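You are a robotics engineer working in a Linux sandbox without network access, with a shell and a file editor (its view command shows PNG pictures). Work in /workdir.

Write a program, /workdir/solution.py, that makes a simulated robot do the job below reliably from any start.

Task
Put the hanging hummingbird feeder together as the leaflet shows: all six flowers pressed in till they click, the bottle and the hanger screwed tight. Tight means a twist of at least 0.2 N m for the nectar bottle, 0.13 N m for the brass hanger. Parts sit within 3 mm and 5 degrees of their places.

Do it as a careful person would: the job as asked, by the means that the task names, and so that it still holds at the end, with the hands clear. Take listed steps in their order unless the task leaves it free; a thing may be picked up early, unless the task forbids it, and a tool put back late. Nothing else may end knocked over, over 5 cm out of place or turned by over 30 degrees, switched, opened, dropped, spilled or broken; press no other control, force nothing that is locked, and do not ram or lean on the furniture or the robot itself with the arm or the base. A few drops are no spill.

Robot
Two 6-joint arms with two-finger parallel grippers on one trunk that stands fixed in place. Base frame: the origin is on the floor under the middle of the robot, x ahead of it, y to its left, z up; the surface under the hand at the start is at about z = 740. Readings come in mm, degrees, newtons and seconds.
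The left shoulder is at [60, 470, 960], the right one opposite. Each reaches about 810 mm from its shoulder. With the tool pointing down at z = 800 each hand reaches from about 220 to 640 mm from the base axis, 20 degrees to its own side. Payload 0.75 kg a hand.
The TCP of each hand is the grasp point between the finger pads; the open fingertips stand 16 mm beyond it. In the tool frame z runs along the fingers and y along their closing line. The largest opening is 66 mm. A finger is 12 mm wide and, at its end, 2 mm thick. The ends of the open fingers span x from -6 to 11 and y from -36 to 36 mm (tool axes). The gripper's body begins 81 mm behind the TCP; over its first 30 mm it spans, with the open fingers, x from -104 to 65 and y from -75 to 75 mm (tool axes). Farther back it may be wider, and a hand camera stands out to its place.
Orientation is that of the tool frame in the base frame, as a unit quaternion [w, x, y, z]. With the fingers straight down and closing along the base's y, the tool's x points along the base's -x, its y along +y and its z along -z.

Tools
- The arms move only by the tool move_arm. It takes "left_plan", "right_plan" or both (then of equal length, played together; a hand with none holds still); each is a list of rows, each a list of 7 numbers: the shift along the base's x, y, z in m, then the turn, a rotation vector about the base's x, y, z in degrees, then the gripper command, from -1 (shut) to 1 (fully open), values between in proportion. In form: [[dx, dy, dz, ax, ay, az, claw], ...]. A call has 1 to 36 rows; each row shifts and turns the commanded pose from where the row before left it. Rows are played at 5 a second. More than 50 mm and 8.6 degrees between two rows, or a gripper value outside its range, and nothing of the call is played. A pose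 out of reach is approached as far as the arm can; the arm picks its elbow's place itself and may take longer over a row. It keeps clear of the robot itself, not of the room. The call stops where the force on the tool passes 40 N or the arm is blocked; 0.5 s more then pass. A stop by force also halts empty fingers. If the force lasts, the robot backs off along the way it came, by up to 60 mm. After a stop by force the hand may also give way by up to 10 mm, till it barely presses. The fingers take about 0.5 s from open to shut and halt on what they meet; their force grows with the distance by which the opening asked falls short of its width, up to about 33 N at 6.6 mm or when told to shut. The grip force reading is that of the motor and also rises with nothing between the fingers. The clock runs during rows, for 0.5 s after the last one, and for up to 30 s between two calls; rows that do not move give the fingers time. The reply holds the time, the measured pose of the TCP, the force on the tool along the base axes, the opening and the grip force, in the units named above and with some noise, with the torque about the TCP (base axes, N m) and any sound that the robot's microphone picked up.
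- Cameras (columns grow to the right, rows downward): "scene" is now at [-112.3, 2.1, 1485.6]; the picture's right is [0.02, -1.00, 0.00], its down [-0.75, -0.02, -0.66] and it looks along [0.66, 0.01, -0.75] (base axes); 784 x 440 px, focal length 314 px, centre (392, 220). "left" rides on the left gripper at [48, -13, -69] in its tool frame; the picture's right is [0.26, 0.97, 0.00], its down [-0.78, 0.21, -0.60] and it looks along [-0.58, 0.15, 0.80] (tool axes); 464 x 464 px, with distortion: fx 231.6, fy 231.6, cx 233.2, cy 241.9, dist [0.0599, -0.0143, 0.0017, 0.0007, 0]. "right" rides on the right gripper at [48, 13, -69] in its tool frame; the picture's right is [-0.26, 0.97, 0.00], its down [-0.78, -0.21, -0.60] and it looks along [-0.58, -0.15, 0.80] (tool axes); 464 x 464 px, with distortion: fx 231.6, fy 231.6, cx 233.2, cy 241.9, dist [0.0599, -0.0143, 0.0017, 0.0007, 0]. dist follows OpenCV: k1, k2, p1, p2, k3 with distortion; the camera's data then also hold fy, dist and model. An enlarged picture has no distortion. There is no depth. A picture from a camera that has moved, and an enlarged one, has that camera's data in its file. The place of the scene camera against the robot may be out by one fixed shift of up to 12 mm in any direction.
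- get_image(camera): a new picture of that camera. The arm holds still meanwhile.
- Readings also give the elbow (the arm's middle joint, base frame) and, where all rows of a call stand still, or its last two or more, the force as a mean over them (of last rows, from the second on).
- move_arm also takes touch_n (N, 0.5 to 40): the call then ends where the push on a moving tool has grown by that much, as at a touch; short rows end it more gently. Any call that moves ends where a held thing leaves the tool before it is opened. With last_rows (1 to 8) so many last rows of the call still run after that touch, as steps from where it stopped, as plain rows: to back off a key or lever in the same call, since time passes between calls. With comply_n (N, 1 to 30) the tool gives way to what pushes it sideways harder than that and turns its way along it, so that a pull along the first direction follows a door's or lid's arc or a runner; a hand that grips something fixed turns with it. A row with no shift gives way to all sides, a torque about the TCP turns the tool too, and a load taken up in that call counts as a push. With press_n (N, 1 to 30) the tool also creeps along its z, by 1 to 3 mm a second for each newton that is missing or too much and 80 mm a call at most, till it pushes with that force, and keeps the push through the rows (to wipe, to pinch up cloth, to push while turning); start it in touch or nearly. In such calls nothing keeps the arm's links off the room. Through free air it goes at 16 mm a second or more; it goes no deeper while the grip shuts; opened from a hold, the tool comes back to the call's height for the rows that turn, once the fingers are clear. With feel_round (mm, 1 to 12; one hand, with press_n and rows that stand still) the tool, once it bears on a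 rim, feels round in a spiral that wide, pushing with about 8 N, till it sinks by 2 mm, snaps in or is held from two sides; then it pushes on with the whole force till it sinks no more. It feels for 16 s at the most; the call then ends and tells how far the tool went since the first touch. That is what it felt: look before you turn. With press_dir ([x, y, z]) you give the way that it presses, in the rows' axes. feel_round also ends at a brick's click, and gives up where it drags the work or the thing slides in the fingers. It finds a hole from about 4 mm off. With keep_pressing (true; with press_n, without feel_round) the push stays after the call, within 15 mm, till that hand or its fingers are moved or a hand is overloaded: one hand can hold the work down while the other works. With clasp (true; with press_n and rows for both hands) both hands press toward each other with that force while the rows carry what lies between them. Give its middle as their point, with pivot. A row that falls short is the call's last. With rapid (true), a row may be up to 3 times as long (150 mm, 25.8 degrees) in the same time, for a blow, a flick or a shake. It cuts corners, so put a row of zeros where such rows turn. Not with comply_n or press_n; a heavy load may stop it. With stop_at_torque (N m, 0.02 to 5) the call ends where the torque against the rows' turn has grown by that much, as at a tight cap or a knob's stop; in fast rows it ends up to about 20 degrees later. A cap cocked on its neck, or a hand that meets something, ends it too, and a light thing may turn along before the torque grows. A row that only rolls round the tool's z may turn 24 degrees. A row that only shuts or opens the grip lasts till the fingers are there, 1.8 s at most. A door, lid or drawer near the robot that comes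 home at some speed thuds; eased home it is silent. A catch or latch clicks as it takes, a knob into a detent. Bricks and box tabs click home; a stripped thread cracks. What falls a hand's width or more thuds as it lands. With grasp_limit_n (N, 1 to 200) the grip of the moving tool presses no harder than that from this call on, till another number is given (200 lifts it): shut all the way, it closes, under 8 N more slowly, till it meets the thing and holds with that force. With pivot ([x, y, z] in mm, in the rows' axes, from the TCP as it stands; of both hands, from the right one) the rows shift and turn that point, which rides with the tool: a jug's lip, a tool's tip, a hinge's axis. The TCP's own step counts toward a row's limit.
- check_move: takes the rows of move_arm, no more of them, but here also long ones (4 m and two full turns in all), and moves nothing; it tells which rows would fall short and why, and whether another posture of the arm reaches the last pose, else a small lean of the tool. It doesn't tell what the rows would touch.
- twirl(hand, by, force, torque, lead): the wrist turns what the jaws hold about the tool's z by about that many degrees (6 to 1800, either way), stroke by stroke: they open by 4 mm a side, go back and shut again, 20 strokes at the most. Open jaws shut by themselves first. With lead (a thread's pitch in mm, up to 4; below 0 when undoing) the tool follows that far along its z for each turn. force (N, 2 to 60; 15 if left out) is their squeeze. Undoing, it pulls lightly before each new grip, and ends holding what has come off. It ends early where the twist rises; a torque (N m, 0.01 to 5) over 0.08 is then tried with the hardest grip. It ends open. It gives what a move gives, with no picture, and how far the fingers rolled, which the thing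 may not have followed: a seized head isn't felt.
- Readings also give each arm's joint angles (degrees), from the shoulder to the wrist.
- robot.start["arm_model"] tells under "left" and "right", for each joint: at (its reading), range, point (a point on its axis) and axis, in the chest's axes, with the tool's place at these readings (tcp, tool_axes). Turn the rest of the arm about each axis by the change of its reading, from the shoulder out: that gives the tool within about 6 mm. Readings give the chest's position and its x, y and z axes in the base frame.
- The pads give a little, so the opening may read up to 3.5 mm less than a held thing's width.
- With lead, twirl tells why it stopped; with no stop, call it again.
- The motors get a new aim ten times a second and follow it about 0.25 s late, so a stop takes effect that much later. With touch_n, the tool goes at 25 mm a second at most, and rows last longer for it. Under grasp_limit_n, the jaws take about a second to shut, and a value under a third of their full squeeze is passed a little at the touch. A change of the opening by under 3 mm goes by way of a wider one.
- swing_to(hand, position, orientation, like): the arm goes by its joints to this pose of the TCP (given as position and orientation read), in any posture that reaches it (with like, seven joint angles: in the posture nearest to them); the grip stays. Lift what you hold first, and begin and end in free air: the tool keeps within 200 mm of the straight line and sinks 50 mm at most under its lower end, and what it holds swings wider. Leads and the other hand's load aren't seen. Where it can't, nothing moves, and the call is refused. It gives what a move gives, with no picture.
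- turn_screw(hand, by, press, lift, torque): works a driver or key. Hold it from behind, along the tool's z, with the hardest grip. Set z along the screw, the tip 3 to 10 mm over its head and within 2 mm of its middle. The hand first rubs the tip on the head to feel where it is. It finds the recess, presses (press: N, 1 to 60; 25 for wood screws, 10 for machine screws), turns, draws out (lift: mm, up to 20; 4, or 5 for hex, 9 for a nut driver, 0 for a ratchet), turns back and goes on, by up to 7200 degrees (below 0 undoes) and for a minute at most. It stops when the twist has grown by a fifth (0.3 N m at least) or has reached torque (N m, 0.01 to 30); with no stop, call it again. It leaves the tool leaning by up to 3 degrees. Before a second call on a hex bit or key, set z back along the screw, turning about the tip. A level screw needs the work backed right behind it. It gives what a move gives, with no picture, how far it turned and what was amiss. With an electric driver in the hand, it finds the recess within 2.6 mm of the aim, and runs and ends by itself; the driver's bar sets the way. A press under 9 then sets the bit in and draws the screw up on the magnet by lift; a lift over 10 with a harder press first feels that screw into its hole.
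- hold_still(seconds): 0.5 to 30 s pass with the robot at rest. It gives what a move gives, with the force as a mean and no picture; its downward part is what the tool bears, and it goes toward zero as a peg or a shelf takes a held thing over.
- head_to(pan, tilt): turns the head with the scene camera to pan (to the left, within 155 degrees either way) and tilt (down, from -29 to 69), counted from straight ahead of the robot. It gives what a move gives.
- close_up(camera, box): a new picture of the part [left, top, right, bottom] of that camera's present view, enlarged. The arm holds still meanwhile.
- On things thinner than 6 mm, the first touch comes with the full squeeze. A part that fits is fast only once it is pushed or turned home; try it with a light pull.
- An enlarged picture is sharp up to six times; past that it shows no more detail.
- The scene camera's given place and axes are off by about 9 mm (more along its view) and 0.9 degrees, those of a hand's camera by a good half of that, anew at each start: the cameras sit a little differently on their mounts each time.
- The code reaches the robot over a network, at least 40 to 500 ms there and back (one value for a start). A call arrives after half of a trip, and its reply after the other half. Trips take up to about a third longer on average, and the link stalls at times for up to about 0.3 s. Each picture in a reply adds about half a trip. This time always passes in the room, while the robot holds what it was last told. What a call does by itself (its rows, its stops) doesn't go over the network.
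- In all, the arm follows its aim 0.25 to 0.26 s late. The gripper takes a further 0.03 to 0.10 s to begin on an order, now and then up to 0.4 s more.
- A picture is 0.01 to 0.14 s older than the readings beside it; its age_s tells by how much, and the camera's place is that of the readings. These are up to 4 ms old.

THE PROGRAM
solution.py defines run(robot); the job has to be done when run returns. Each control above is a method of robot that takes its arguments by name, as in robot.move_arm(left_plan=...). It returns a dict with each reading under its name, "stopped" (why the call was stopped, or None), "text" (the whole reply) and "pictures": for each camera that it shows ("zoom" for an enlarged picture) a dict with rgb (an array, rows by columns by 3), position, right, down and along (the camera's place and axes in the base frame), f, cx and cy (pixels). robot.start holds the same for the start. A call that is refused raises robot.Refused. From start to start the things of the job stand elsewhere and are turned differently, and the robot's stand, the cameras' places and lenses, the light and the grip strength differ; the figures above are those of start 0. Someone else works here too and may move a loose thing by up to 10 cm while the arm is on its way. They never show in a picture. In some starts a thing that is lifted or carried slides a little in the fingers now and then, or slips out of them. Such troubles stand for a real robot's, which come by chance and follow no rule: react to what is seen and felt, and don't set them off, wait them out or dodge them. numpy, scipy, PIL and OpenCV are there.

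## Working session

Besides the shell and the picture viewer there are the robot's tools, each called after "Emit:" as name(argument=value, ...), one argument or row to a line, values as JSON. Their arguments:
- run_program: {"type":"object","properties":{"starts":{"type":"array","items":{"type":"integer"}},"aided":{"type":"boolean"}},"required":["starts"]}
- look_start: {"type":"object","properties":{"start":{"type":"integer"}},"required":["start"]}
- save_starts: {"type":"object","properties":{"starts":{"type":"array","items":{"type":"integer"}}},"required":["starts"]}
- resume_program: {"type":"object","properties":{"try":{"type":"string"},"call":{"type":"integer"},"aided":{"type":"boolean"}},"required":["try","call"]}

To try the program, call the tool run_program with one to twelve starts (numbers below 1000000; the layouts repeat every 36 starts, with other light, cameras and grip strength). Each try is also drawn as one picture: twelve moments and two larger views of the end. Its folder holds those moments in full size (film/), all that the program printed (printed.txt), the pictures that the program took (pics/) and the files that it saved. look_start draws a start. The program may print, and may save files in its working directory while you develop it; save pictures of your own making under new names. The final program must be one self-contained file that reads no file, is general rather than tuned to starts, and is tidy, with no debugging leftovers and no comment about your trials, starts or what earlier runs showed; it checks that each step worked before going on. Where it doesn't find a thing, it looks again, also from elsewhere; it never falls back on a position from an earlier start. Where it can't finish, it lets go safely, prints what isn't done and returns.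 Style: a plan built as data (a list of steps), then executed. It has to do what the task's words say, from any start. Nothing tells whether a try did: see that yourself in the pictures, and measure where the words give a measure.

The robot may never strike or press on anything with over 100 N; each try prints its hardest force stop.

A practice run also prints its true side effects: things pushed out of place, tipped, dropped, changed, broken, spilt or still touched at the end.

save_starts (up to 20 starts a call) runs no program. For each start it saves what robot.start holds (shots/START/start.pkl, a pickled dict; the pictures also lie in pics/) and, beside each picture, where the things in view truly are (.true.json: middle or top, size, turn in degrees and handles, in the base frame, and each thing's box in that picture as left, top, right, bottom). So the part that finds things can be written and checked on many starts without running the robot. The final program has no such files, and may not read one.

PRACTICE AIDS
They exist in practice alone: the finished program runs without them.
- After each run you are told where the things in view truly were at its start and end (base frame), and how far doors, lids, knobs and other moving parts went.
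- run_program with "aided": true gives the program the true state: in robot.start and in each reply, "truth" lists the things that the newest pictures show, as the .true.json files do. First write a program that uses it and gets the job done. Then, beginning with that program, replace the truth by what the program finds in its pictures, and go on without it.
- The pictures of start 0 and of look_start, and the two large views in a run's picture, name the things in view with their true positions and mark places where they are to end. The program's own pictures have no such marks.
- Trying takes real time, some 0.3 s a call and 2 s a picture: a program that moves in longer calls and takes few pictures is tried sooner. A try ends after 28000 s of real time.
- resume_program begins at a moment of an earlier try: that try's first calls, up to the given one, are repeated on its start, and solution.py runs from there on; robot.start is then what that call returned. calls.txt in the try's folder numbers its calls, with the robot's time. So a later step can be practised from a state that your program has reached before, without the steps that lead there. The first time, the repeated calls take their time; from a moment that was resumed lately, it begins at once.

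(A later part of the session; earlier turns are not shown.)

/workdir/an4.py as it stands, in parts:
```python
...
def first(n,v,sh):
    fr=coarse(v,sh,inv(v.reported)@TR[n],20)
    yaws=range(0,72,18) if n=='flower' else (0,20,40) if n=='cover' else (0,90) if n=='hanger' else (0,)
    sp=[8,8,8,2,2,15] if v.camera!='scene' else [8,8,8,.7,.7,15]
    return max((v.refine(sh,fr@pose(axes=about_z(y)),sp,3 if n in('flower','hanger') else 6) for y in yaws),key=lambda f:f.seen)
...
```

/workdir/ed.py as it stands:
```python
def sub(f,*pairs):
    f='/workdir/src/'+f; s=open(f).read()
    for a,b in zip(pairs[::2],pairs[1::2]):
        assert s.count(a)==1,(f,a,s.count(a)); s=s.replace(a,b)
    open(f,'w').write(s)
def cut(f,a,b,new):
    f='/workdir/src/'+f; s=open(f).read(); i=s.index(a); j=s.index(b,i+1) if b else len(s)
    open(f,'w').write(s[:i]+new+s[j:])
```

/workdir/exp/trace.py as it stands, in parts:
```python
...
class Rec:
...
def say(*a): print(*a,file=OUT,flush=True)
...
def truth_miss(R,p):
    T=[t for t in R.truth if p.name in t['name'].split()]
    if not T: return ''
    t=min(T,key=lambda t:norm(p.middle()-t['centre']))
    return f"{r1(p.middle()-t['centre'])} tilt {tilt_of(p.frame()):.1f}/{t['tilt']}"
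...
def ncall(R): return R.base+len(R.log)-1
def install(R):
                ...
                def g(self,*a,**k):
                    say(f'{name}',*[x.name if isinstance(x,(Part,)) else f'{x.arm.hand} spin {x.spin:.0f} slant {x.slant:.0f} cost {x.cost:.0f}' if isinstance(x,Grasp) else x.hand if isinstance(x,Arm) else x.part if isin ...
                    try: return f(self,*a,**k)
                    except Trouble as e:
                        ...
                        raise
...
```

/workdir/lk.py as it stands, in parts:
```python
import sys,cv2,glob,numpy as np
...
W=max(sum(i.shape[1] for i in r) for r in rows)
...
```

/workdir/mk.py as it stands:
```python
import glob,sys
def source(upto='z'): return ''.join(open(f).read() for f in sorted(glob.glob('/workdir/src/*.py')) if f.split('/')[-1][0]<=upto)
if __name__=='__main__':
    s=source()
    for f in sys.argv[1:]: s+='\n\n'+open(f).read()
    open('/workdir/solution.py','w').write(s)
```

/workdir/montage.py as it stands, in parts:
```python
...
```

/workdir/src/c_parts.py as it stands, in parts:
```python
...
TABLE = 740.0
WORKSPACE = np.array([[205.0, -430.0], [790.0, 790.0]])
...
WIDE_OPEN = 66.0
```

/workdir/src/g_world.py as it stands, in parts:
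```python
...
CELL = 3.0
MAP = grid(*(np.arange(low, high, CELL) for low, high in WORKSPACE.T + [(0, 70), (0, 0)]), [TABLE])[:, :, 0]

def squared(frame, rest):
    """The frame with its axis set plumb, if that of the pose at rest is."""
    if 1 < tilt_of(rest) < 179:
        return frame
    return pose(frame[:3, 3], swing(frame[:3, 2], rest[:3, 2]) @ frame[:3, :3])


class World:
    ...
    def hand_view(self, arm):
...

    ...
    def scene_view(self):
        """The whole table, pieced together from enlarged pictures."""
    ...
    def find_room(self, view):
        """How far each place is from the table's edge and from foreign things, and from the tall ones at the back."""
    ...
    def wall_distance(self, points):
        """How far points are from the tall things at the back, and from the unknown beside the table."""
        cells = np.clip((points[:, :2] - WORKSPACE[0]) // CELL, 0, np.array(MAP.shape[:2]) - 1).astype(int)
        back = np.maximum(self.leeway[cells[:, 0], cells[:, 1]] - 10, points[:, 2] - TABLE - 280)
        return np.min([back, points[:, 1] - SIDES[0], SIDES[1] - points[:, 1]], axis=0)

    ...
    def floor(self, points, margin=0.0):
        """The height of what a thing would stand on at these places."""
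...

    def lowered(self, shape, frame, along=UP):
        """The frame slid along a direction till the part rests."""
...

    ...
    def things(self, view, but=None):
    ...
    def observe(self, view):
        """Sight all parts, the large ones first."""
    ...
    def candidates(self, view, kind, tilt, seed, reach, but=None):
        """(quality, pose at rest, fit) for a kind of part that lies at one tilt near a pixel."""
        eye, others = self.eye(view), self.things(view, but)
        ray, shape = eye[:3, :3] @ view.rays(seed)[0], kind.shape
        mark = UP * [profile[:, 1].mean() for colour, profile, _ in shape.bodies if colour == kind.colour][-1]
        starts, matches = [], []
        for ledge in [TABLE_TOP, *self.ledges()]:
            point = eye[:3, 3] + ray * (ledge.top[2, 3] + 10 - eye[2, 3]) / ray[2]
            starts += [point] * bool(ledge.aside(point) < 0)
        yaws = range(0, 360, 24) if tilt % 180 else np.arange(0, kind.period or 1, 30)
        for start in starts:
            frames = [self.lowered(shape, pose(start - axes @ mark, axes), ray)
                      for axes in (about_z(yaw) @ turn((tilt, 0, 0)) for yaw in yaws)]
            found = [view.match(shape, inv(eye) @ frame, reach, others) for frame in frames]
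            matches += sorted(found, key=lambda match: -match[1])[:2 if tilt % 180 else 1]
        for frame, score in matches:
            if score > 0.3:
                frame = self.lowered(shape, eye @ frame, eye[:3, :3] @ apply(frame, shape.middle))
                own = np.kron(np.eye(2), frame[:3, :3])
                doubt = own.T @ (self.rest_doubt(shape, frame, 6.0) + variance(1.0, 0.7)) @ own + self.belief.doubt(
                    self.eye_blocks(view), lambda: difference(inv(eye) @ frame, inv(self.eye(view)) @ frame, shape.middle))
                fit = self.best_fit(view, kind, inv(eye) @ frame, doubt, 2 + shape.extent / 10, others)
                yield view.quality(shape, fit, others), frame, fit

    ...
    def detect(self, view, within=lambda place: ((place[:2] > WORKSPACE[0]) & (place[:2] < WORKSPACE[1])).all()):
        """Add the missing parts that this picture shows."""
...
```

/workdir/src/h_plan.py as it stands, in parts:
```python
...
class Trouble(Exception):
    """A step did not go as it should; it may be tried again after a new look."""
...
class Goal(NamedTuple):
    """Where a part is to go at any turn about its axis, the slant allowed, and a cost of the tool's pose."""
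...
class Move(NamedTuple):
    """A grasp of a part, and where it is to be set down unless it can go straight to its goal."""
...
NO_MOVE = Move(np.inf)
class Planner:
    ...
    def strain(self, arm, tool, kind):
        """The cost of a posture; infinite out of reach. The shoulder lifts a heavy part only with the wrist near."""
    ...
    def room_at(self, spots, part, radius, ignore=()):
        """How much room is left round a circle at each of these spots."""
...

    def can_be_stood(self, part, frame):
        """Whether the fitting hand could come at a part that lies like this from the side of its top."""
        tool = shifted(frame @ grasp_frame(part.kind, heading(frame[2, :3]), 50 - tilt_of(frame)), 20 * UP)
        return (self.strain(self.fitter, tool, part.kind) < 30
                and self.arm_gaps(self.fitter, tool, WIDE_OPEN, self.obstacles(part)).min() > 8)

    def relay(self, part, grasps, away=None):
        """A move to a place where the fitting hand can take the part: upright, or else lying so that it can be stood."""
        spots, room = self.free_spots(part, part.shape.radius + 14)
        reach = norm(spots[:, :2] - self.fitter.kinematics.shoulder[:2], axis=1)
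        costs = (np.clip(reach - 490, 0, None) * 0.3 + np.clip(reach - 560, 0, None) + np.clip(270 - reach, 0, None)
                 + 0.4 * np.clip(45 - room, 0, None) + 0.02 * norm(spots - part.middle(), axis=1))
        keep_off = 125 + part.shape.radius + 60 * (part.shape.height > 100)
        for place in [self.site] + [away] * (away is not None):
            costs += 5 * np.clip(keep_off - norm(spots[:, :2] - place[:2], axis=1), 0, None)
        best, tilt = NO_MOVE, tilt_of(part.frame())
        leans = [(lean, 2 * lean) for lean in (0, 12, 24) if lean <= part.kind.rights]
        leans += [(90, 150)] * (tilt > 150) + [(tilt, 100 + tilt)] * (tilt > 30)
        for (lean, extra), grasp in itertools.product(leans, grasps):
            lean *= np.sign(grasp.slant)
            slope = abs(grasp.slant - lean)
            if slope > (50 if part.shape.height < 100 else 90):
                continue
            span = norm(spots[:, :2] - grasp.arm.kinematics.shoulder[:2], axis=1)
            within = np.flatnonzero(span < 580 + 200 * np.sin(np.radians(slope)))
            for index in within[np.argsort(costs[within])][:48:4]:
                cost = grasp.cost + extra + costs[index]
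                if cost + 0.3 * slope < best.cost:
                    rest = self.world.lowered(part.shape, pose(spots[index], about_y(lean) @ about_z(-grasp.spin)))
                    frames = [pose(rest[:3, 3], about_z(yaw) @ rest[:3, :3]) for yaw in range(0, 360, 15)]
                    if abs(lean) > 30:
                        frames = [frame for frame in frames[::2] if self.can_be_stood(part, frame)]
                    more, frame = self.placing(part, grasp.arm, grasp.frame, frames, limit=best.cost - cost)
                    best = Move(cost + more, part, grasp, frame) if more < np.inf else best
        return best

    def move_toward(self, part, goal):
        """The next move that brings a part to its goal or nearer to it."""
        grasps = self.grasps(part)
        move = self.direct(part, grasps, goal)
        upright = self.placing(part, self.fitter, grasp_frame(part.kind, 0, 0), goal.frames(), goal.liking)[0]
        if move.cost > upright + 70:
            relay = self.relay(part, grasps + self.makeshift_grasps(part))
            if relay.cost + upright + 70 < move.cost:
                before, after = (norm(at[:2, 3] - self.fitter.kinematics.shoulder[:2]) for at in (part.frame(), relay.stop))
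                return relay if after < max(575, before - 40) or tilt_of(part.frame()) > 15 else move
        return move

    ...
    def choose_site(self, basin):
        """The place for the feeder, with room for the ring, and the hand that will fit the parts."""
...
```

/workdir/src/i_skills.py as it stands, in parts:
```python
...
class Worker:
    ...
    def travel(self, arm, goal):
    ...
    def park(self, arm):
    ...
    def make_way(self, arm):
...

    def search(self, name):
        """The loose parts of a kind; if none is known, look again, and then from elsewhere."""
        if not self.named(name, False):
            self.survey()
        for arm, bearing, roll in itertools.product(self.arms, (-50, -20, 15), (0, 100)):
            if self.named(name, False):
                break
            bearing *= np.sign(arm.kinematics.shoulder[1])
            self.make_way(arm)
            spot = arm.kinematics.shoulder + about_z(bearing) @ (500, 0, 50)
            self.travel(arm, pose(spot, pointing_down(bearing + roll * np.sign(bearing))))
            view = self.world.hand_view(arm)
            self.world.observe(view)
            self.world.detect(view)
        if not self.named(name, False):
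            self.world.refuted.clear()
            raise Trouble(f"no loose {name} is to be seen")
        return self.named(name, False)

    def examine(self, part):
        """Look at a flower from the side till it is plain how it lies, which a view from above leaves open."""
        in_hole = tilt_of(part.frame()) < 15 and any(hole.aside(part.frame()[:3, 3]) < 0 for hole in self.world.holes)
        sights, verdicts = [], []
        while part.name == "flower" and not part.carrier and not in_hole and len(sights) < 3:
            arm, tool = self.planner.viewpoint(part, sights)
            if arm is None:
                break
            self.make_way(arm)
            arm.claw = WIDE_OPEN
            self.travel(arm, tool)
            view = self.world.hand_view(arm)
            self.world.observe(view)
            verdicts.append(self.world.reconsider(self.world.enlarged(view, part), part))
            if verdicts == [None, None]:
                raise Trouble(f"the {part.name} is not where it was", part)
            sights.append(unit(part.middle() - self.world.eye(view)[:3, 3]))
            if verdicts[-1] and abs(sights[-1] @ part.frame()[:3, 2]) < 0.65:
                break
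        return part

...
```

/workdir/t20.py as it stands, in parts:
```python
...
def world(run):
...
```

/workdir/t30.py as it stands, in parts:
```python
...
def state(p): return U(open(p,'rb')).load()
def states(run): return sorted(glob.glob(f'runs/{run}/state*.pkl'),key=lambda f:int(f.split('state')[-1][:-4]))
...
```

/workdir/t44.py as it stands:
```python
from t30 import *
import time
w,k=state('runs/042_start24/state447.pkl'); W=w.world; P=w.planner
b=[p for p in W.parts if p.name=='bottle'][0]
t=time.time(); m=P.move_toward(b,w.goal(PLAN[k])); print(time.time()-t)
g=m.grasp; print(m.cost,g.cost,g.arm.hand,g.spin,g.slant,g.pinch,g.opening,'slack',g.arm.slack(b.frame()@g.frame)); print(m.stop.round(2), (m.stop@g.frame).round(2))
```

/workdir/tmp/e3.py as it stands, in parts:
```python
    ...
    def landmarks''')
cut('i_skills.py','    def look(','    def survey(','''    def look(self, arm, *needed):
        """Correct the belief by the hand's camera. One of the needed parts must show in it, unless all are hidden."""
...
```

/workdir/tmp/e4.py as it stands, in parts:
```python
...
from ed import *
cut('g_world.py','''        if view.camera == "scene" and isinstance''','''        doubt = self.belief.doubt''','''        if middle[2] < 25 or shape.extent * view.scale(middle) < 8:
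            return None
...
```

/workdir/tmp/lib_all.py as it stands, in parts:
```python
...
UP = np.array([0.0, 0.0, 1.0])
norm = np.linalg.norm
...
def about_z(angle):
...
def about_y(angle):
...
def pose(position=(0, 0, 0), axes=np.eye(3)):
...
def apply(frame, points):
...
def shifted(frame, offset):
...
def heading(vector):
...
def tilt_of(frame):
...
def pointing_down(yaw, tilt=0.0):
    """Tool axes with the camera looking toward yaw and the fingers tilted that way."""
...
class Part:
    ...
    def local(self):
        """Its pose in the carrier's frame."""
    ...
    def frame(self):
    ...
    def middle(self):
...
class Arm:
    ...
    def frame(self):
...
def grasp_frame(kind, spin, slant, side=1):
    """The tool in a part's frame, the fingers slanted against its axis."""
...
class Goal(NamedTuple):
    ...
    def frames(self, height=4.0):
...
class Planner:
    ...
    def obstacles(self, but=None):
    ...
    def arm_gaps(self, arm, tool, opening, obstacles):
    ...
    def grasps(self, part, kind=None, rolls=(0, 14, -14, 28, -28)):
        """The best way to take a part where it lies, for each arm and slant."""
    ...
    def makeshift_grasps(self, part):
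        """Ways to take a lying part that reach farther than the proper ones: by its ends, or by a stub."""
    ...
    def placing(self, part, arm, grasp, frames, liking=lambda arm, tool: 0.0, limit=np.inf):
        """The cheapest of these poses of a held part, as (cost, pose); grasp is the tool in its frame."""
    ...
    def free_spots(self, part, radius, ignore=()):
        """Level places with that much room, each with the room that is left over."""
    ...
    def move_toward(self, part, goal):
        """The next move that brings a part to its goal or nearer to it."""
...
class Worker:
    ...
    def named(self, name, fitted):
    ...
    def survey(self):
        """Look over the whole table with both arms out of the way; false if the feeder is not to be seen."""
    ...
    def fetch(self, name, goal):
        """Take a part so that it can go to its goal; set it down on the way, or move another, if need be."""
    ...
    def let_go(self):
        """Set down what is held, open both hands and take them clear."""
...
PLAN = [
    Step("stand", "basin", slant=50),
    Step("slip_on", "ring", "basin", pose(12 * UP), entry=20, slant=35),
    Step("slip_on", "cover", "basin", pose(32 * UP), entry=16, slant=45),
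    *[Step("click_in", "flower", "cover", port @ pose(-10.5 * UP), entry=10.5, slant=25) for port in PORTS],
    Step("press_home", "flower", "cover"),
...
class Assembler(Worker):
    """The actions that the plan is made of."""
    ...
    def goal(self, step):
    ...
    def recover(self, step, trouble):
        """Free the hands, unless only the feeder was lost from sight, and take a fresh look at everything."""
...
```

```bash
cd /workdir && cat > tmp/e.py <<'E'
from ed import *
sub('h_plan.py','''            if slope > (50 if part.shape.height < 100 else 90):
''','''            if slope > (90 if part.shape.height > 100 and grasp.width == part.kind.width else 50):
''')
E
python3 tmp/e.py && python3 -c "import dv" && python3 t44.py && cat > exp/toppled.py <<'E'
def run(robot):
    R=Rec(robot); install(R); w=Assembler(R)
    try:
        w.survey(); basin=w.named('basin',False)[0]; w.planner.choose_site(basin)
        say('= site',w.planner.site,w.planner.fitter.hand)
        for name,h in (('bottle',37),('hanger',187)):
            if all(tilt_of(p.frame())<30 for p in w.named(name,False)) and w.named(name,False): continue
            for attempt in range(3):
                try:
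                    if attempt: w.recover(PLAN[-2],err)
                    p=w.fetch(name,Goal(pose(w.planner.site+UP*(h+60)),0))
                    say('= got',name,ncall(R),truth_miss(R,p),'in hand tilt',tilt_of(p.local())); w.let_go(); break
                except Trouble as e: err=e; say('= TROUBLE',e.args[0])
        say('= left done')
    except Exception: say('= CRASH',traceback.format_exc()[-900:].replace('\n','\n= '))
E
python3 mk.py exp/trace.py exp/toppled.py
```

```text
1.1189091205596924
344.7269319113696 141.63124357028113 left 38.45908691426679 -90.14751418305556 [  0.   0. 148.] 19.4 slack 3.457145317186246
[[ -0.    -0.    -1.   493.  ]
 [ -0.62   0.78   0.   698.  ]
 [  0.78   0.62  -0.   769.13]
 [  0.     0.     0.     1.  ]] [[ -1.    -0.    -0.   345.  ]
 [  0.     1.     0.   698.  ]
 [  0.    -0.    -1.   776.75]
 [  0.     0.     0.     1.  ]]
```

```bash
cd /workdir && cat > tmp/e.py <<'E'
from ed import *
sub('g_world.py','''def squared(frame, rest):''','''def cells(points):
    """The indices of the map's cells under these points."""
    return tuple(np.clip((points[:, :2] - WORKSPACE[0]) // CELL, 0, np.array(MAP.shape[:2]) - 1).astype(int).T)


def squared(frame, rest):''','''        cells = np.clip((points[:, :2] - WORKSPACE[0]) // CELL, 0, np.array(MAP.shape[:2]) - 1).astype(int)
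        back = np.maximum(self.leeway[cells[:, 0], cells[:, 1]] - 10, points[:, 2] - TABLE - 280)
''','''        back = np.maximum(self.leeway[cells(points)] - 10, points[:, 2] - TABLE - 280)
''')
sub('h_plan.py','''    def can_be_stood(self, part, frame):''','''    def lies_free(self, part, frame):
        """Whether a part that lies like this has level ground and room along its whole length."""
        ground = apply(frame, part.shape.hull[::5])
        ground[:, 2] = self.world.floor(ground)
        room = np.minimum(self.room_at(ground, part, 10), self.world.room[cells(ground)] - 10)
        return np.ptp(ground[:, 2]) < 1 and room.min() > 0

    def can_be_stood(self, part, frame):''',
'''        return (self.strain(self.fitter, tool, part.kind) < 30
''','''        return (self.strain(self.fitter, tool, part.kind) < 30 and self.lies_free(part, frame)
''')
E
python3 tmp/e.py && python3 -c "import dv" && python3 t44.py && python3 mk.py exp/trace.py exp/toppled.py
```

```text
1.2309181690216064
344.7269319113696 141.63124357028113 left 38.45908691426679 -90.14751418305556 [  0.   0. 148.] 19.4 slack 3.457145317186246
[[ -0.    -0.    -1.   493.  ]
 [ -0.62   0.78   0.   698.  ]
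 [  0.78   0.62  -0.   769.13]
 [  0.     0.     0.     1.  ]] [[ -1.    -0.    -0.   345.  ]
 [  0.     1.     0.   698.  ]
 [  0.    -0.    -1.   776.75]
 [  0.     0.     0.     1.  ]]
```

Emit:
run_program(
  starts=[24,20],
  aided=true,
)

```text
start 24: the program ran to its end; ended at 236 s after 92 calls; force stops 0; side effects: none; picture: runs/044_start24/film.png
truly, at the start (base frame, mm): feeder basin middle [614.0, 243.0, 764.0], turned -1.0 degrees; perch ring middle [573.0, 482.0, 763.0], turned -97.0 degrees; feeder cover middle [454.0, -5.0, 758.0], turned -90.0 degrees; ant moat middle [383.0, 185.0, 753.0], turned 72.0 degrees; feeder flower middle [530.0, -235.0, 749.0], turned -153.0 degrees; feeder flower middle [609.0, -151.0, 758.0], turned -163.0 degrees; feeder flower middle [536.0, -180.0, 749.0], turned -101.0 degrees; feeder flower middle [363.0, -61.0, 749.0], turned -38.0 degrees; feeder flower middle [454.0, -107.0, 760.0], turned 149.0 degrees; feeder flower middle [479.0, -219.0, 749.0], turned -134.0 degrees; nectar bottle middle [724.0, 136.0, 769.0], turned -15.0 degrees; brass hanger middle [464.0, 107.0, 761.0], turned 125.0 degrees; right feeder parts board middle [510.0, -55.0, 752.0], turned -90.0 degrees
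truly, at the end (base frame, mm): feeder basin middle [614.0, 243.0, 764.0], turned -1.0 degrees; perch ring middle [573.0, 482.0, 763.0], turned -97.0 degrees; feeder cover middle [454.0, -5.0, 758.0], turned -90.0 degrees; ant moat middle [383.0, 185.0, 753.0], turned 72.0 degrees; feeder flower middle [530.0, -235.0, 749.0], turned -153.0 degrees; feeder flower middle [609.0, -151.0, 758.0], turned -163.0 degrees; feeder flower middle [536.0, -180.0, 749.0], turned -101.0 degrees; feeder flower middle [363.0, -61.0, 749.0], turned -38.0 degrees; feeder flower middle [454.0, -107.0, 760.0], turned 149.0 degrees; feeder flower middle [479.0, -219.0, 749.0], turned -134.0 degrees; nectar bottle middle [724.0, 136.0, 769.0], turned -15.0 degrees; brass hanger middle [464.0, 107.0, 761.0], turned 125.0 degrees; left feeder parts board middle [573.0, 482.0, 749.0], turned -97.0 degrees; feeder leaflet middle [880.0, 296.0, 873.0], turned -102.0 degrees

start 20: the program ran to its end; ended at 269 s after 91 calls; force stops 0; side effects: none; picture: runs/044_start20/film.png
truly, at the start (base frame, mm): feeder basin middle [421.0, 351.0, 764.0], turned -166.0 degrees; perch ring middle [464.0, 577.0, 763.0], turned -92.0 degrees; feeder cover middle [354.0, 95.0, 758.0], turned -90.0 degrees; ant moat middle [482.0, -2.0, 762.0], turned -32.0 degrees; feeder flower middle [546.0, 5.0, 749.0], turned -99.0 degrees; feeder flower middle [406.0, 186.0, 749.0], turned -68.0 degrees; feeder flower middle [270.0, 199.0, 749.0], turned -61.0 degrees; feeder flower middle [327.0, 205.0, 749.0], turned 49.0 degrees; feeder flower middle [301.0, -99.0, 749.0], turned 177.0 degrees; feeder flower middle [301.0, 252.0, 749.0], turned 78.0 degrees; nectar bottle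 middle [667.0, 108.0, 769.0], turned -100.0 degrees; brass hanger middle [460.0, -122.0, 751.0], turned -6.0 degrees; right feeder parts board middle [410.0, 45.0, 752.0], turned -90.0 degrees; left feeder parts board middle [464.0, 577.0, 749.0], turned -92.0 degrees; red sock middle [645.0, -153.0, 748.0], its own corners (two of the hem, then the upper outer ends) [[503.0, -121.0, 752.0], [639.0, -219.0, 748.0], [796.0, -141.0, 751.0], [768.0, -92.0, 756.0]], the middle of its top edge [616.0, -149.0, 746.0], 100% lying open; red sock middle [645.0, -149.0, 742.0], its own corners (two of the hem, then the upper outer ends) [[502.0, -117.0, 744.0], [639.0, -216.0, 742.0], [797.0, -138.0, 743.0], [767.0, -86.0, 745.0]], the middle of its top edge [616.0, -145.0, 741.0], 100% lying open
truly, at the end (base frame, mm): feeder basin middle [421.0, 351.0, 764.0], turned -166.0 degrees; perch ring middle [464.0, 577.0, 763.0], turned -92.0 degrees; feeder cover middle [354.0, 95.0, 758.0], turned -90.0 degrees; ant moat middle [482.0, -2.0, 762.0], turned -32.0 degrees; feeder flower middle [546.0, 5.0, 749.0], turned -99.0 degrees; feeder flower middle [406.0, 186.0, 749.0], turned -68.0 degrees; feeder flower middle [270.0, 199.0, 749.0], turned -61.0 degrees; feeder flower middle [327.0, 205.0, 749.0], turned 49.0 degrees; feeder flower middle [301.0, -99.0, 749.0], turned 177.0 degrees; feeder flower middle [301.0, 252.0, 749.0], turned 78.0 degrees; nectar bottle middle [667.0, 108.0, 769.0], turned -100.0 degrees; brass hanger middle [496.0, 230.0, 761.0], turned -24.0 degrees; right feeder parts board middle [410.0, 45.0, 752.0], turned -90.0 degrees; feeder leaflet middle [813.0, 413.0, 873.0], turned -93.0 degrees; left feeder parts board middle [464.0, 577.0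, 749.0], turned -92.0 degrees; red sock middle [645.0, -149.0, 742.0], its own corners (two of the hem, then the upper outer ends) [[502.0, -117.0, 744.0], [639.0, -216.0, 742.0], [797.0, -138.0, 743.0], [767.0, -86.0, 745.0]], the middle of its top edge [616.0, -145.0, 741.0], 100% lying open
```

```bash
cd /workdir && grep -v "^    #\|^      " runs/044_start24/trace.txt | cut -c1-150 | tail -50; echo; grep -v "^    #\|^      " runs/044_start20/trace.txt | cut -c1-170 | tail -n +12
```

```text
survey @0 cpu 1
  look#10 s 
calibrate left @10 cpu 32
  look#12 l RIN BAS
  look#14 l RIN BAS
  look#16 l RIN BAS MOA
calibrate right @16 cpu 33
  look#19 r RIN BAS COV MOA HAN FLO FLO FLO FLO
  look#21 r RIN BAS COV HAN FLO FLO FLO FLO FLO
  look#23 r COV FLO FLO FLO FLO FLO
= site [505. 266. 740.] left
survey @23 cpu 38
  look#32 s RIN BAS COV MOA HAN FLO FLO FLO FLO FLO FLO
  look#34 l BAS COV MOA HAN FLO FLO
  look#36 l COV MOA HAN FLO FLO FLO FLO FLO
  look#38 l RIN BAS COV HAN
  look#40 l BAS COV MOA HAN
examine bottle @40 cpu 52
= TROUBLE the bottle is out of reach
recover   @40 cpu 65
let_go @40 cpu 65
allow_for_drop hanger @42 cpu 65
survey @42 cpu 65
  look#51 s RIN BAS COV MOA HAN FLO FLO FLO FLO FLO FLO
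survey @51 cpu 70
  look#59 s RIN BAS COV MOA HAN FLO FLO FLO FLO FLO FLO
  look#61 l BAS COV moa HAN FLO FLO
  look#63 l COV MOA HAN FLO FLO FLO FLO FLO
  look#65 l RIN BAS HAN
  look#67 l BAS COV MOA HAN
examine bottle @67 cpu 81
= TROUBLE the bottle is out of reach
recover   @67 cpu 89
let_go @67 cpu 89
allow_for_drop hanger @69 cpu 89
survey @69 cpu 89
  look#78 s RIN BAS COV MOA HAN FLO FLO FLO FLO FLO FLO
survey @78 cpu 92
  look#86 s RIN BAS COV MOA HAN FLO FLO FLO FLO FLO FLO
  look#88 l BAS COV MOA HAN FLO FLO
  look#90 l COV MOA HAN FLO FLO FLO FLO FLO
  look#92 l RIN BAS HAN
examine bottle @92 cpu 99
= TROUBLE the bottle is out of reach
= left done

examine bottle @23 cpu 32
= TROUBLE the bottle is out of reach
recover   @23 cpu 119
let_go @23 cpu 119
allow_for_drop hanger @25 cpu 119
survey @25 cpu 119
  look#34 s RIN BAS COV MOA HAN FLO FLO FLO FLO FLO FLO
examine bottle @34 cpu 125
= TROUBLE the bottle is out of reach
recover   @34 cpu 179
let_go @34 cpu 179
allow_for_drop hanger @36 cpu 179
survey @36 cpu 179
  look#44 s RIN BAS COV MOA HAN FLO FLO FLO FLO FLO FLO
examine bottle @44 cpu 184
= TROUBLE the bottle is out of reach
examine hanger @44 cpu 235
pick hanger right spin 125 slant -48 cost 28 @44 cpu 237
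  look#46 r BOT cov MOA HAN FLO FLO
  look#48 r BOT MOA HAN flo
  look#54 r BOT cov MOA han* FLO flo
set_down hanger  @54 cpu 240
  look#57 r COV HAN* FLO
release hanger @59 cpu 241
  look#62 r COV HAN FLO
examine hanger @62 cpu 241
pick hanger left spin 348 slant 0 cost 25 @62 cpu 246
  look#66 l COV HAN FLO
  look#69 l COV HAN
  look#78 l COV HAN*
= got hanger 78 [-2.5,2.6,0.1] tilt 2.1/0 in hand tilt 178.30789148573587
let_go @78 cpu 247
put_away hanger @78 cpu 247
  look#80 l COV HAN* FLO
set_down hanger  @80 cpu 248
  look#82 l BOT BAS HAN*
release hanger @84 cpu 248
  look#87 l BOT BAS HAN
= left done
```

```bash
cd /workdir && cat > t45.py <<'E'
from t30 import *
import time
for run in ('042_start20','042_start24','042_start12','041_start12'):
  S=states(run)
  if not S: continue
  for f in (S[1],S[10]):
    w,k=state(f); W=w.world; P=w.planner
    B=[p for p in W.parts if p.name=='bottle']
    if not B: print(f,'no bottle'); continue
    b=B[0]; goal=Goal(pose(P.site+UP*97),0) if k<5 else w.goal(PLAN[k])
    t=time.time(); G=P.grasps(b); M=P.makeshift_grasps(b)
    up=P.placing(b,P.fitter,grasp_frame(b.kind,0,0),goal.frames(),goal.liking)[0]
    print(f,PLAN[k].part,b.middle().round(),'axis',b.frame()[:3,2].round(2),'grasps',[(g.arm.hand[0],round(g.slant),round(g.cost)) for g in G[:4]],'makeshift',[(g.arm.hand[0],round(g.slant),round(g.cost)) for g in M[:4]],'upright',up,'%.1f'%(time.time()-t))
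    m=P.move_toward(b,goal); print('   move',m.cost,m.part and (m.grasp.slant,m.grasp.width,m.stop[:3,3].round(),tilt_of(m.stop)),'%.1f'%(time.time()-t), len(P.free_spots(b,43)[0]))
E
python3 t45.py; python3 lk.py 044_24:10 
```

```text
runs/042_start20/state23.pkl ring [662. 110. 770.] axis [ 0.99 -0.16 -0.03] grasps [('l', -131, 48), ('l', -136, 50), ('l', -126, 79), ('l', -141, 83)] makeshift [('l', 116, 100)] upright 0.07027597809918865 2.9
   move inf None 7.8 1126
runs/042_start20/state405.pkl moat [417. 336. 858.] axis [ 0. -0.  1.] grasps [('l', 0, 5), ('l', -12, 8), ('l', 12, 8), ('l', -24, 12)] makeshift [] upright 0.13491461971567 2.7Traceback (most recent call last):
  File "/workdir/t45.py", line 14, in <module>
    m=P.move_toward(b,goal); print('   move',m.cost,m.part and (m.grasp.slant,m.grasp.width,m.stop[:3,3].round(),tilt_of(m.stop)),'%.1f'%(time.time()-t), len(P.free_spots(b,43)[0]))
                                                                                            ~~~~~~^^^^^^
TypeError: 'NoneType' object is not subscriptable
```

View /workdir/runs/044_start24/look0032.jpg

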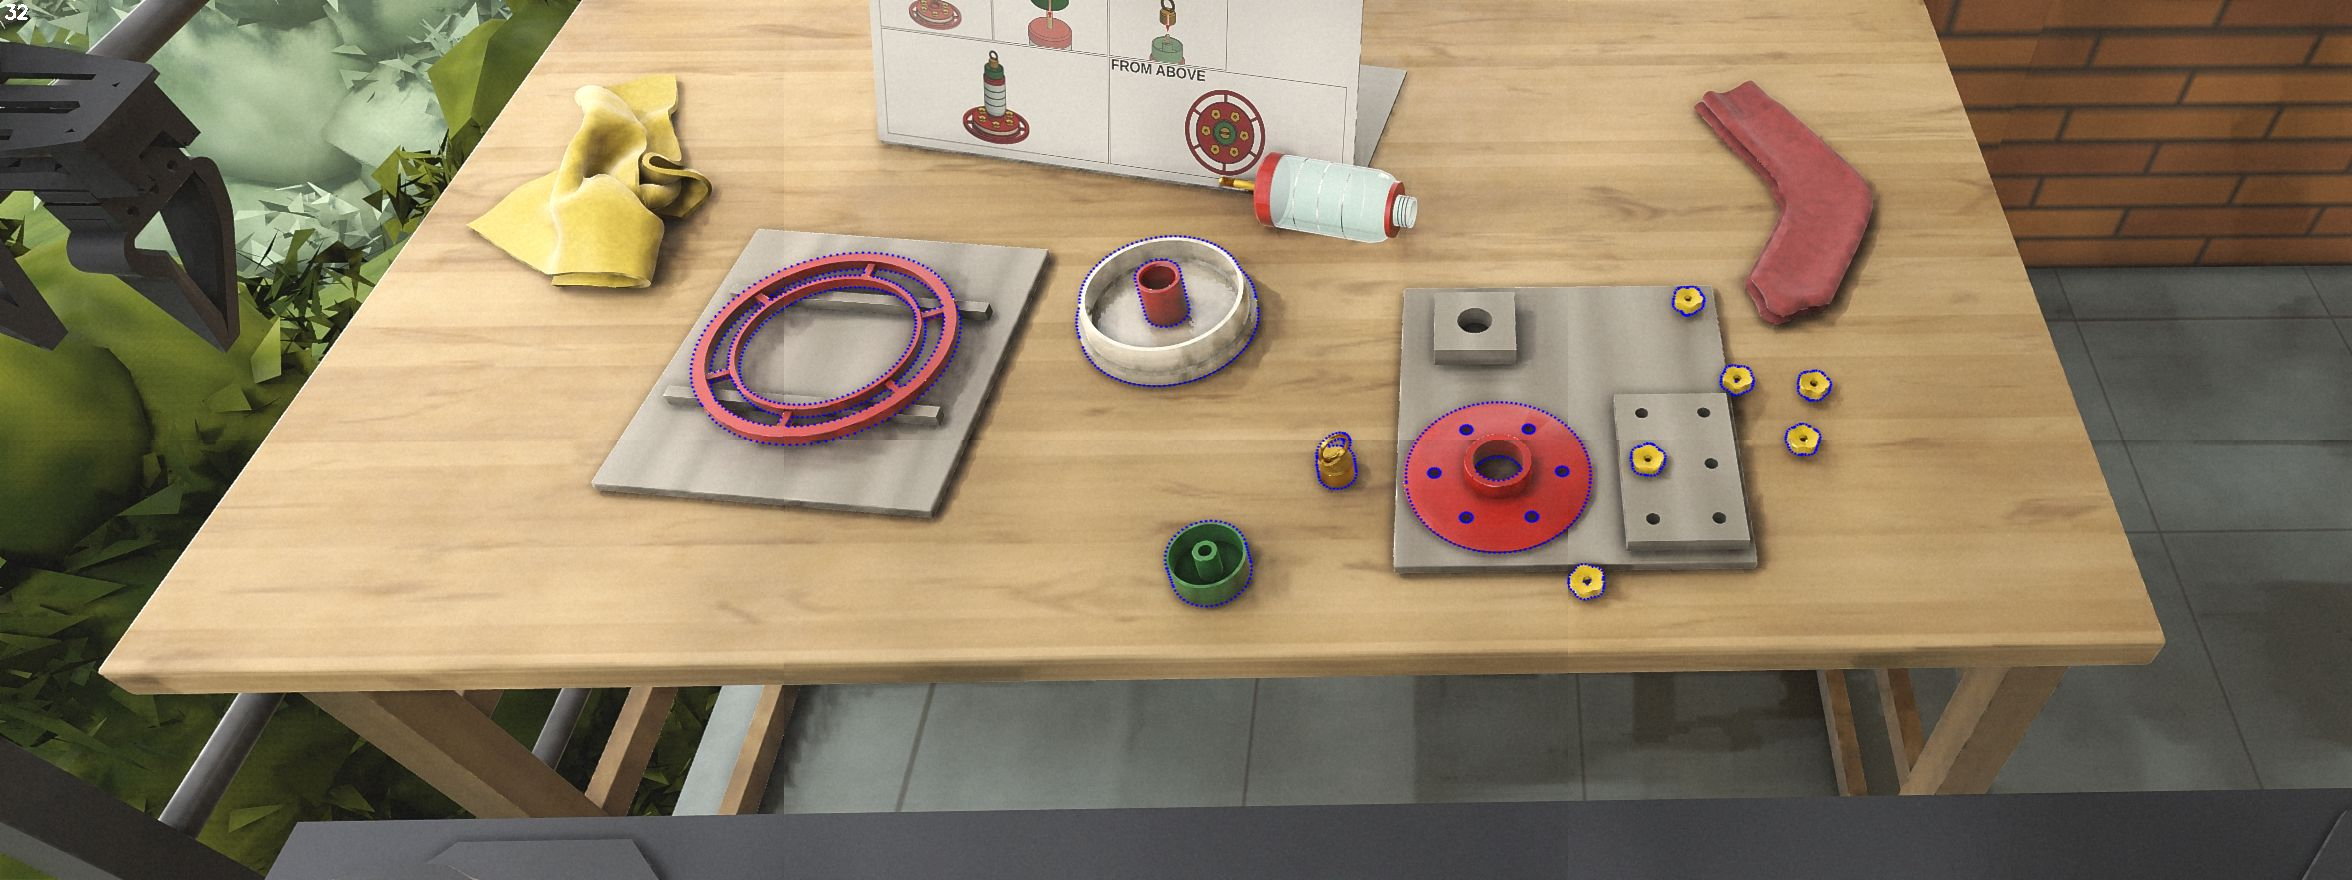

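```bash
cd /workdir && cat > t46.py <<'E'
from t30 import *
import time, collections
for f in states('042_start20')[1:10:4]+[states('042_start20')[9]]:
    w,k=state(f); W=w.world; P=w.planner
    b=[p for p in W.parts if p.name=='bottle'][0]; goal=Goal(pose(P.site+UP*97),0) if k<9 else w.goal(PLAN[k])
    C=collections.Counter(); spots=set()
    def cbs(part,frame):
        tool=shifted(frame@grasp_frame(part.kind,heading(frame[2,:3]),50-tilt_of(frame)),20*UP)
        a=P.strain(P.fitter,tool,part.kind)<30; l=P.lies_free(part,frame); g=a and P.arm_gaps(P.fitter,tool,WIDE_OPEN,P.obstacles(part)).min()>8
        C[bool(a),bool(l),bool(g)]+=1; spots.add(tuple(frame[:2,3].round())); return a and l and g
    P.can_be_stood=cbs; t=time.time()
    m=P.move_toward(b,goal); print(f,PLAN[k].part,m.cost,m.part and m.stop is not None and (m.grasp.slant,m.stop[:3,3].round(),tilt_of(m.stop)),dict(C),'%.1f'%(time.time()-t)); print('  ',sorted((int(a),int(b)) for a,b in spots)[:14])
E
python3 t46.py; grep -n "bottle" runs/042_start20/trace.txt | head -12
```

```text
runs/042_start20/state23.pkl ring inf None {(True, True, False): 296, (False, False, False): 218, (True, False, True): 201, (False, True, False): 414, (True, True, True): 23} 9.9
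   [(229, 782), (241, 758), (277, 758), (277, 770), (277, 782), (337, 782), (349, 770), (385, 782), (409, 770), (433, 782), (445, 770), (445, 782)]
runs/042_start20/state123.pkl flower inf None {(True, False, False): 172, (False, False, False): 472, (True, False, True): 260, (True, True, False): 104, (False, True, False): 144} 8.8
   [(265, 758), (277, 782), (325, 110), (337, 74), (337, 86), (349, 98), (349, 110), (349, 122), (361, 122), (373, 782), (385, 86), (433, 782)]
runs/042_start20/state254.pkl bottle inf None {(True, False, False): 132, (False, False, False): 389, (True, False, True): 246, (True, True, False): 136, (False, True, False): 247, (True, True, True): 2} 9.3
   [(265, 770), (301, 782), (313, 782), (337, 98), (349, 86), (349, 122), (349, 782), (361, 110), (373, 98), (385, 110), (385, 782), (421, 782)]
runs/042_start20/state254.pkl bottle inf None {(True, False, False): 132, (False, False, False): 389, (True, False, True): 246, (True, True, False): 136, (False, True, False): 247, (True, True, True): 2} 9.2
   [(265, 770), (301, 782), (313, 782), (337, 98), (349, 86), (349, 122), (349, 782), (361, 110), (373, 98), (385, 110), (385, 782), (421, 782)]
370:CHECKPOINT 254 bottle
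371:screw_on bottle @254 cpu 147
372:examine bottle @254 cpu 147
373:pick bottle left spin 56 slant -135 cost 46 @254 cpu 148
388:set_down bottle  @268 cpu 149
393:release bottle @272 cpu 152
397:examine bottle @275 cpu 153
398:pick bottle left spin 57 slant -73 cost 14 @275 cpu 156
409:set_down bottle  @285 cpu 158
415:release bottle @290 cpu 158
419:examine bottle @293 cpu 159
420:pick bottle left spin 264 slant 0 cost 5 @293 cpu 161
```

```bash
cd /workdir && cat > tmp/e.py <<'E'
from ed import *
cut('h_plan.py','''    def relay(self, part, grasps, away=None):''','''    def move_toward(self''','''    def stopovers(self, part, radius, away):
        """Free spots for a part, well spread, and their costs, the cheapest first."""
        spots, room = self.free_spots(part, radius)
        reach = norm(spots[:, :2] - self.fitter.kinematics.shoulder[:2], axis=1)
        costs = (np.clip(reach - 490, 0, None) * 0.3 + np.clip(reach - 560, 0, None) + np.clip(270 - reach, 0, None)
                 + 0.4 * np.clip(45 - room, 0, None) + 0.02 * norm(spots - part.middle(), axis=1))
        keep_off = 125 + part.shape.radius + 60 * (part.shape.height > 100)
        for place in [self.site] + [away] * (away is not None):
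            costs += 5 * np.clip(keep_off - norm(spots[:, :2] - place[:2], axis=1), 0, None)
        order = np.argsort(costs)
        order = order[np.sort(np.unique(spots[order, :2] // 36, axis=0, return_index=True)[1])]
        return spots[order], costs[order]

    def resting(self, part, spot, axes):
        """The poses of a part that rests over a spot, at any turn about the vertical; lying, it must be fit to be stood."""
        lying = tilt_of(pose(axes=axes)) > 30
        rest = self.world.lowered(part.shape, pose(spot - lying * axes @ part.shape.middle, axes))
        frames = [pose(spot, about_z(yaw)) @ shifted(rest, -spot) for yaw in range(0, 360, 15)]
        return [frame for frame in frames if not lying or self.can_be_stood(part, frame)]

    def relay(self, part, grasps, away=None):
        """A move to a place where the fitting hand can take the part: upright, or else lying so that it can be stood."""
        spots, costs = self.stopovers(part, part.shape.radius + 14, away)
        best, tilt = NO_MOVE, tilt_of(part.frame())
        leans = [(lean, 2 * lean) for lean in (0, 12, 24) if lean <= part.kind.rights]
        leans += [(90, 150)] * (tilt > 150) + [(tilt, 100 + tilt)] * (tilt > 30)
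        for (lean, extra), grasp in itertools.product(leans, grasps):
            lean *= np.sign(grasp.slant)
            slope = abs(grasp.slant - lean)
            if slope > (90 if part.shape.height > 100 and grasp.width == part.kind.width else 50):
                continue
            span = norm(spots[:, :2] - grasp.arm.kinematics.shoulder[:2], axis=1)
            for index in np.flatnonzero(span < 580 + 200 * np.sin(np.radians(slope)))[:14 if abs(lean) < 30 else 40]:
                cost = grasp.cost + extra + costs[index]
                if cost + 0.3 * slope < best.cost:
                    frames = self.resting(part, spots[index], about_y(lean) @ about_z(-grasp.spin))
                    more, frame = self.placing(part, grasp.arm, grasp.frame, frames, limit=best.cost - cost)
                    best = Move(cost + more, part, grasp, frame) if more < np.inf else best
        return best

''')
sub('g_world.py','''        mark = UP * [profile[:, 1].mean() for colour, profile, _ in shape.bodies if colour == kind.colour][-1]
''','''        marks = [profile[:, 1].mean() for colour, profile, _ in shape.bodies if colour == kind.colour]
        marks = np.outer([marks[-1], marks[0]][:1 + (tilt > 0 and np.ptp(marks) > 50)], UP)
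''','''        for start in starts:
            frames = [self.lowered''','''        for start, mark in itertools.product(starts, marks):
            frames = [self.lowered''')
cut('i_skills.py','''    def search(self, name):''','''    def examine(self''','''    def search(self, name):
        """The loose parts of a kind; if none is known, look again, and then from elsewhere."""
        if not self.named(name, False):
            self.survey()
        if not self.named(name, False):
            self.look_around(name)
        return self.named(name, False)

    def look_around(self, name):
        """Look for a part with the hands' cameras; once found, it no longer counts among the foreign things."""
        for arm, bearing, roll in itertools.product(self.arms, (-50, -20, 15), (0, 100)):
            bearing *= np.sign(arm.kinematics.shoulder[1])
            self.make_way(arm)
            spot = arm.kinematics.shoulder + about_z(bearing) @ (500, 0, 50)
            self.travel(arm, pose(spot, pointing_down(bearing + roll * np.sign(bearing))))
            view = self.world.hand_view(arm)
            self.world.observe(view)
            self.world.detect(view)
            if self.named(name, False):
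                self.park(arm)
                return self.world.find_room(self.world.scene_view())
        self.world.refuted.clear()
        raise Trouble(f"no loose {name} is to be seen")

''')
E
python3 tmp/e.py && python3 -c "import dv" && python3 t46.py; python3 t44.py; ls t*.py | tr '\n' ' '; grep -l "\.detect(" t*.py
```

```text
runs/042_start20/state23.pkl ring 303.4315769429948 (-130.83419700794838, array([289., 485., 779.]), 91.83419700794836) {(True, True, False): 487, (False, True, False): 381, (True, True, True): 171, (False, False, False): 389, (True, False, False): 173, (True, False, True): 175} 9.5
   [(124, 746), (124, 782), (127, 725), (127, 761), (127, 767), (127, 803), (135, 706), (135, 742), (135, 786), (135, 822), (148, 689), (148, 725), (148, 803), (148, 839)]
runs/042_start20/state123.pkl flower 256.76458026204006 (-135.0694063749706, array([406., 155., 780.]), 91.06940637497061) {(True, False, True): 22, (True, True, False): 2, (True, True, True): 11, (False, False, False): 23, (False, True, False): 8, (True, False, False): 6} 3.7
   [(256, 110), (259, 89), (259, 131), (267, 70), (267, 150), (268, 98), (271, 77), (271, 119), (279, 58), (279, 138), (280, 53), (280, 98), (280, 167), (283, 77)]
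runs/042_start20/state254.pkl bottle 257.4689543307085 (-135.0839630137233, array([418., 155., 780.]), 91.0839630137233) {(True, True, True): 19, (True, False, True): 32, (False, False, False): 30, (False, True, False): 11, (True, True, False): 4} 4.4
   [(268, 98), (268, 110), (271, 77), (271, 89), (271, 119), (271, 131), (279, 58), (279, 70), (279, 138), (279, 150), (280, 98), (280, 110), (283, 77), (283, 89)]
runs/042_start20/state254.pkl bottle 257.4689543307085 (-135.0839630137233, array([418., 155., 780.]), 91.0839630137233) {(True, True, True): 19, (True, False, True): 32, (False, False, False): 30, (False, True, False): 11, (True, True, False): 4} 4.6
   [(268, 98), (268, 110), (271, 77), (271, 89), (271, 119), (271, 131), (279, 58), (279, 70), (279, 138), (279, 150), (280, 98), (280, 110), (283, 77), (283, 89)]
2.290343999862671
344.2490579090637 141.63124357028113 left 38.45908691426679 -90.14751418305556 [  0.   0. 148.] 19.4 slack 3.457145317186246
[[  0.16  -0.2   -0.97 571.24]
 [ -0.6    0.76  -0.26 718.96]
 [  0.78   0.62  -0.   769.13]
 [  0.     0.     0.     1.  ]] [[ -0.97  -0.26  -0.   428.28]
 [ -0.26   0.97  -0.   680.66]
 [  0.    -0.    -1.   776.75]
 [  0.     0.     0.     1.  ]]
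t1.py t10.py t11.py t12.py t13.py t14.py t15.py t16.py t17.py t18.py t19.py t2.py t20.py t21.py t22.py t23.py t24.py t3.py t30.py t31.py t32.py t33.py t34.py t4.py t40.py t41.py t42.py t43.py t44.py t45.py t46.py t5.py t6.py t7.py t8.py t9.py t16.py
t19.py
t20.py
t4.py
t5.py
t8.py
```

```bash
cd /workdir && head -c 2500 t20.py; echo ------; grep -n "^def \|^class " dv.py; nproc; ls runs/042_start24/pics | head -24
```

```text
# first-survey detection of runs against the truth; -v lists the rejected and accepted yellow candidates
from fitshape import *
import json,time
def world(run):
    s=run.split('start')[1]; r=pickle.load(open(f'shots/{int(s)%36}/start.pkl','rb')); T={}
    for c in('scene','left','right'):
        for t in json.load(open(f'shots/{int(s)%36}/pics/000_{c}.true.json'))['things']: T[t['name'],tuple(t['centre'])]=t
    class R: start=r
    W=World(R); v=W.develop(next(surveys(run)),'scene'); return W,v,list(T.values())
if __name__=='__main__':
  for run in [a.replace('_','_start') for a in sys.argv[1:] if a[0]!='-']:
    W,v,T=world(run); t0=time.time(); W.find_boards(v); Q={}; cand=W.candidates; C=[]
    def candidates(*a,**k):
        for c in cand(*a,**k): Q[id(c[3])]=c[0]; C.append(c); yield c
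    W.candidates=candidates; ad=W.adopt; got=[]
    def adopt(view,name,rest,fit):
        r=ad(view,name,rest,fit)
        if r: got.append((W.parts[-1],Q[id(fit)]))
        return r
    W.adopt=adopt; W.detect(v); o=[]
    def err(name,c,tilt):
        t=min((t for t in T if name in t['name']),key=lambda t:norm(c-t['centre']),default=None)
        return '?' if t is None else ('' if norm(c-t['centre'])<28 else f'!POS{c[:2].round()}')+('' if abs(tilt-t['tilt'])<16 else f'!TILT{tilt:.0f}/{t["tilt"]}')
    print(run,len(W.boards),'boards',W.missing(),*[f'{p.name[:3]}{100*q:.0f}{err(p.name,p.middle(),tilt_of(p.frame()))}' for p,q in got],f'{time.time()-t0:.0f}s',flush=True)
    if '-v' in sys.argv:
        print(sorted({(round(q,2),n,round(tilt_of(f)),*(f[:2,3]//10*10).tolist(),round(fit.support,2)) for q,n,f,fit in C if n=='hanger' and q>.2},reverse=True)[:14])
        t=[t for t in T if 'hanger' in t['name']][0]; it=(KINDS['hanger'].shape,inv(W.eye(v))@pose(t['centre']))
        u=v.project(it[1][:3,3]).astype(int); crop=v.rgb[u[1]-50:u[1]+50,u[0]-50:u[0]+50]; m=np.clip(128+100*likeness(crop,YELLOW),0,255)
        cv2.imwrite('tmp/m.png',cv2.resize(np.hstack([np.clip(crop[...,::-1],0,255),np.dstack([m]*3)]),None,fx=4,fy=4,interpolation=cv2.INTER_CUBIC))
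------
7:def load(run,name='log.pkl'): return pickle.load(open(sorted(glob.glob(f'/workdir/runs/{run}*/{name}'))[0],'rb'))
8:def overlay(v,items,crop=None,size=464):
17:def log_of(run,s): return pickle.load(open(f'/workdir/runs/{run}_start{s}/log.pkl','rb'))['log']
18:def mosaic009(s):
2
000_left.json
000_left.png
000_right.json
000_right.png
000_scene.json
000_scene.png
005_scene.json
005_scene.png
006_zoom.json
006_zoom.png
007_zoom.json
007_zoom.png
008_zoom.json
008_zoom.png
009_zoom.json
009_zoom.png
010_zoom.json
010_zoom.png
011_zoom.json
011_zoom.png
014_left.json
014_left.png
016_left.json
016_left.png
```

```bash
cd /workdir && time (python3 t20.py 044_24 042_24 042_20 044_20 042_27 041_12 2>&1 & python3 t20.py 041_3 041_11 041_0 041_1 041_5 041_8 2>&1; wait); ls -d runs/04* runs/03* | tr '\n' ' ' | sed 's/runs\///g'
```

```text
Traceback (most recent call last):
  File "/workdir/t20.py", line 12, in <module>
    W,v,T=world(run); t0=time.time(); W.find_boards(v); Q={}; cand=W.candidates; C=[]
          ~~~~~^^^^^
  File "/workdir/t20.py", line 9, in world
    W=World(R); v=W.develop(next(surveys(run)),'scene'); return W,v,list(T.values())
                            ~~~~^^^^^^^^^^^^^^
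StopIteration
Traceback (most recent call last):
  File "/workdir/t20.py", line 20, in <module>
    W.adopt=adopt; W.detect(v); o=[]
                   ~~~~~~~~^^^
  File "/workdir/tmp/lib_all.py", line 1253, in detect
    found += self.explain(view, likely, seed, radius + 4)
             ~~~~~~~~~~~~^^^^^^^^^^^^^^^^^^^^^^^^^^^^^^^^
  File "/workdir/tmp/lib_all.py", line 1218, in explain
    for quality, rest, fit in self.candidates(view, KINDS[name], tilt, seed, reach)]
                              ~~~~~~~~~~~~~~~^^^^^^^^^^^^^^^^^^^^^^^^^^^^^^^^^^^^^^
  File "/workdir/t20.py", line 14, in candidates
    for c in cand(*a,**k): Q[id(c[3])]=c[0]; C.append(c); yield c
                                ~^^^
IndexError: tuple index out of range
030_start13 030_start14 030_start16 030_start17 030_start18 030_start19 030_start3 031_start17 032_start17 033_start17 034_start17 035_start16 036_start37 036_start40 036_start41 036_start43 036_start44 036_start45 036_start46 036_start47 036_start48 036_start51 037_start51 038_start51 039_start51 040_start41 041_start36 041_start38 041_start39 041_start42 041_start44 041_start49 041_start50 041_start51 041_start52 041_start53 041_start54 041_start55 042_start20 042_start21 042_start22 042_start23 042_start24 042_start25 042_start26 042_start27 042_start28 042_start29 042_start30 042_start31 044_start20 044_start24 
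real	0m2.729s
user	0m3.003s
sys	0m0.317s
```

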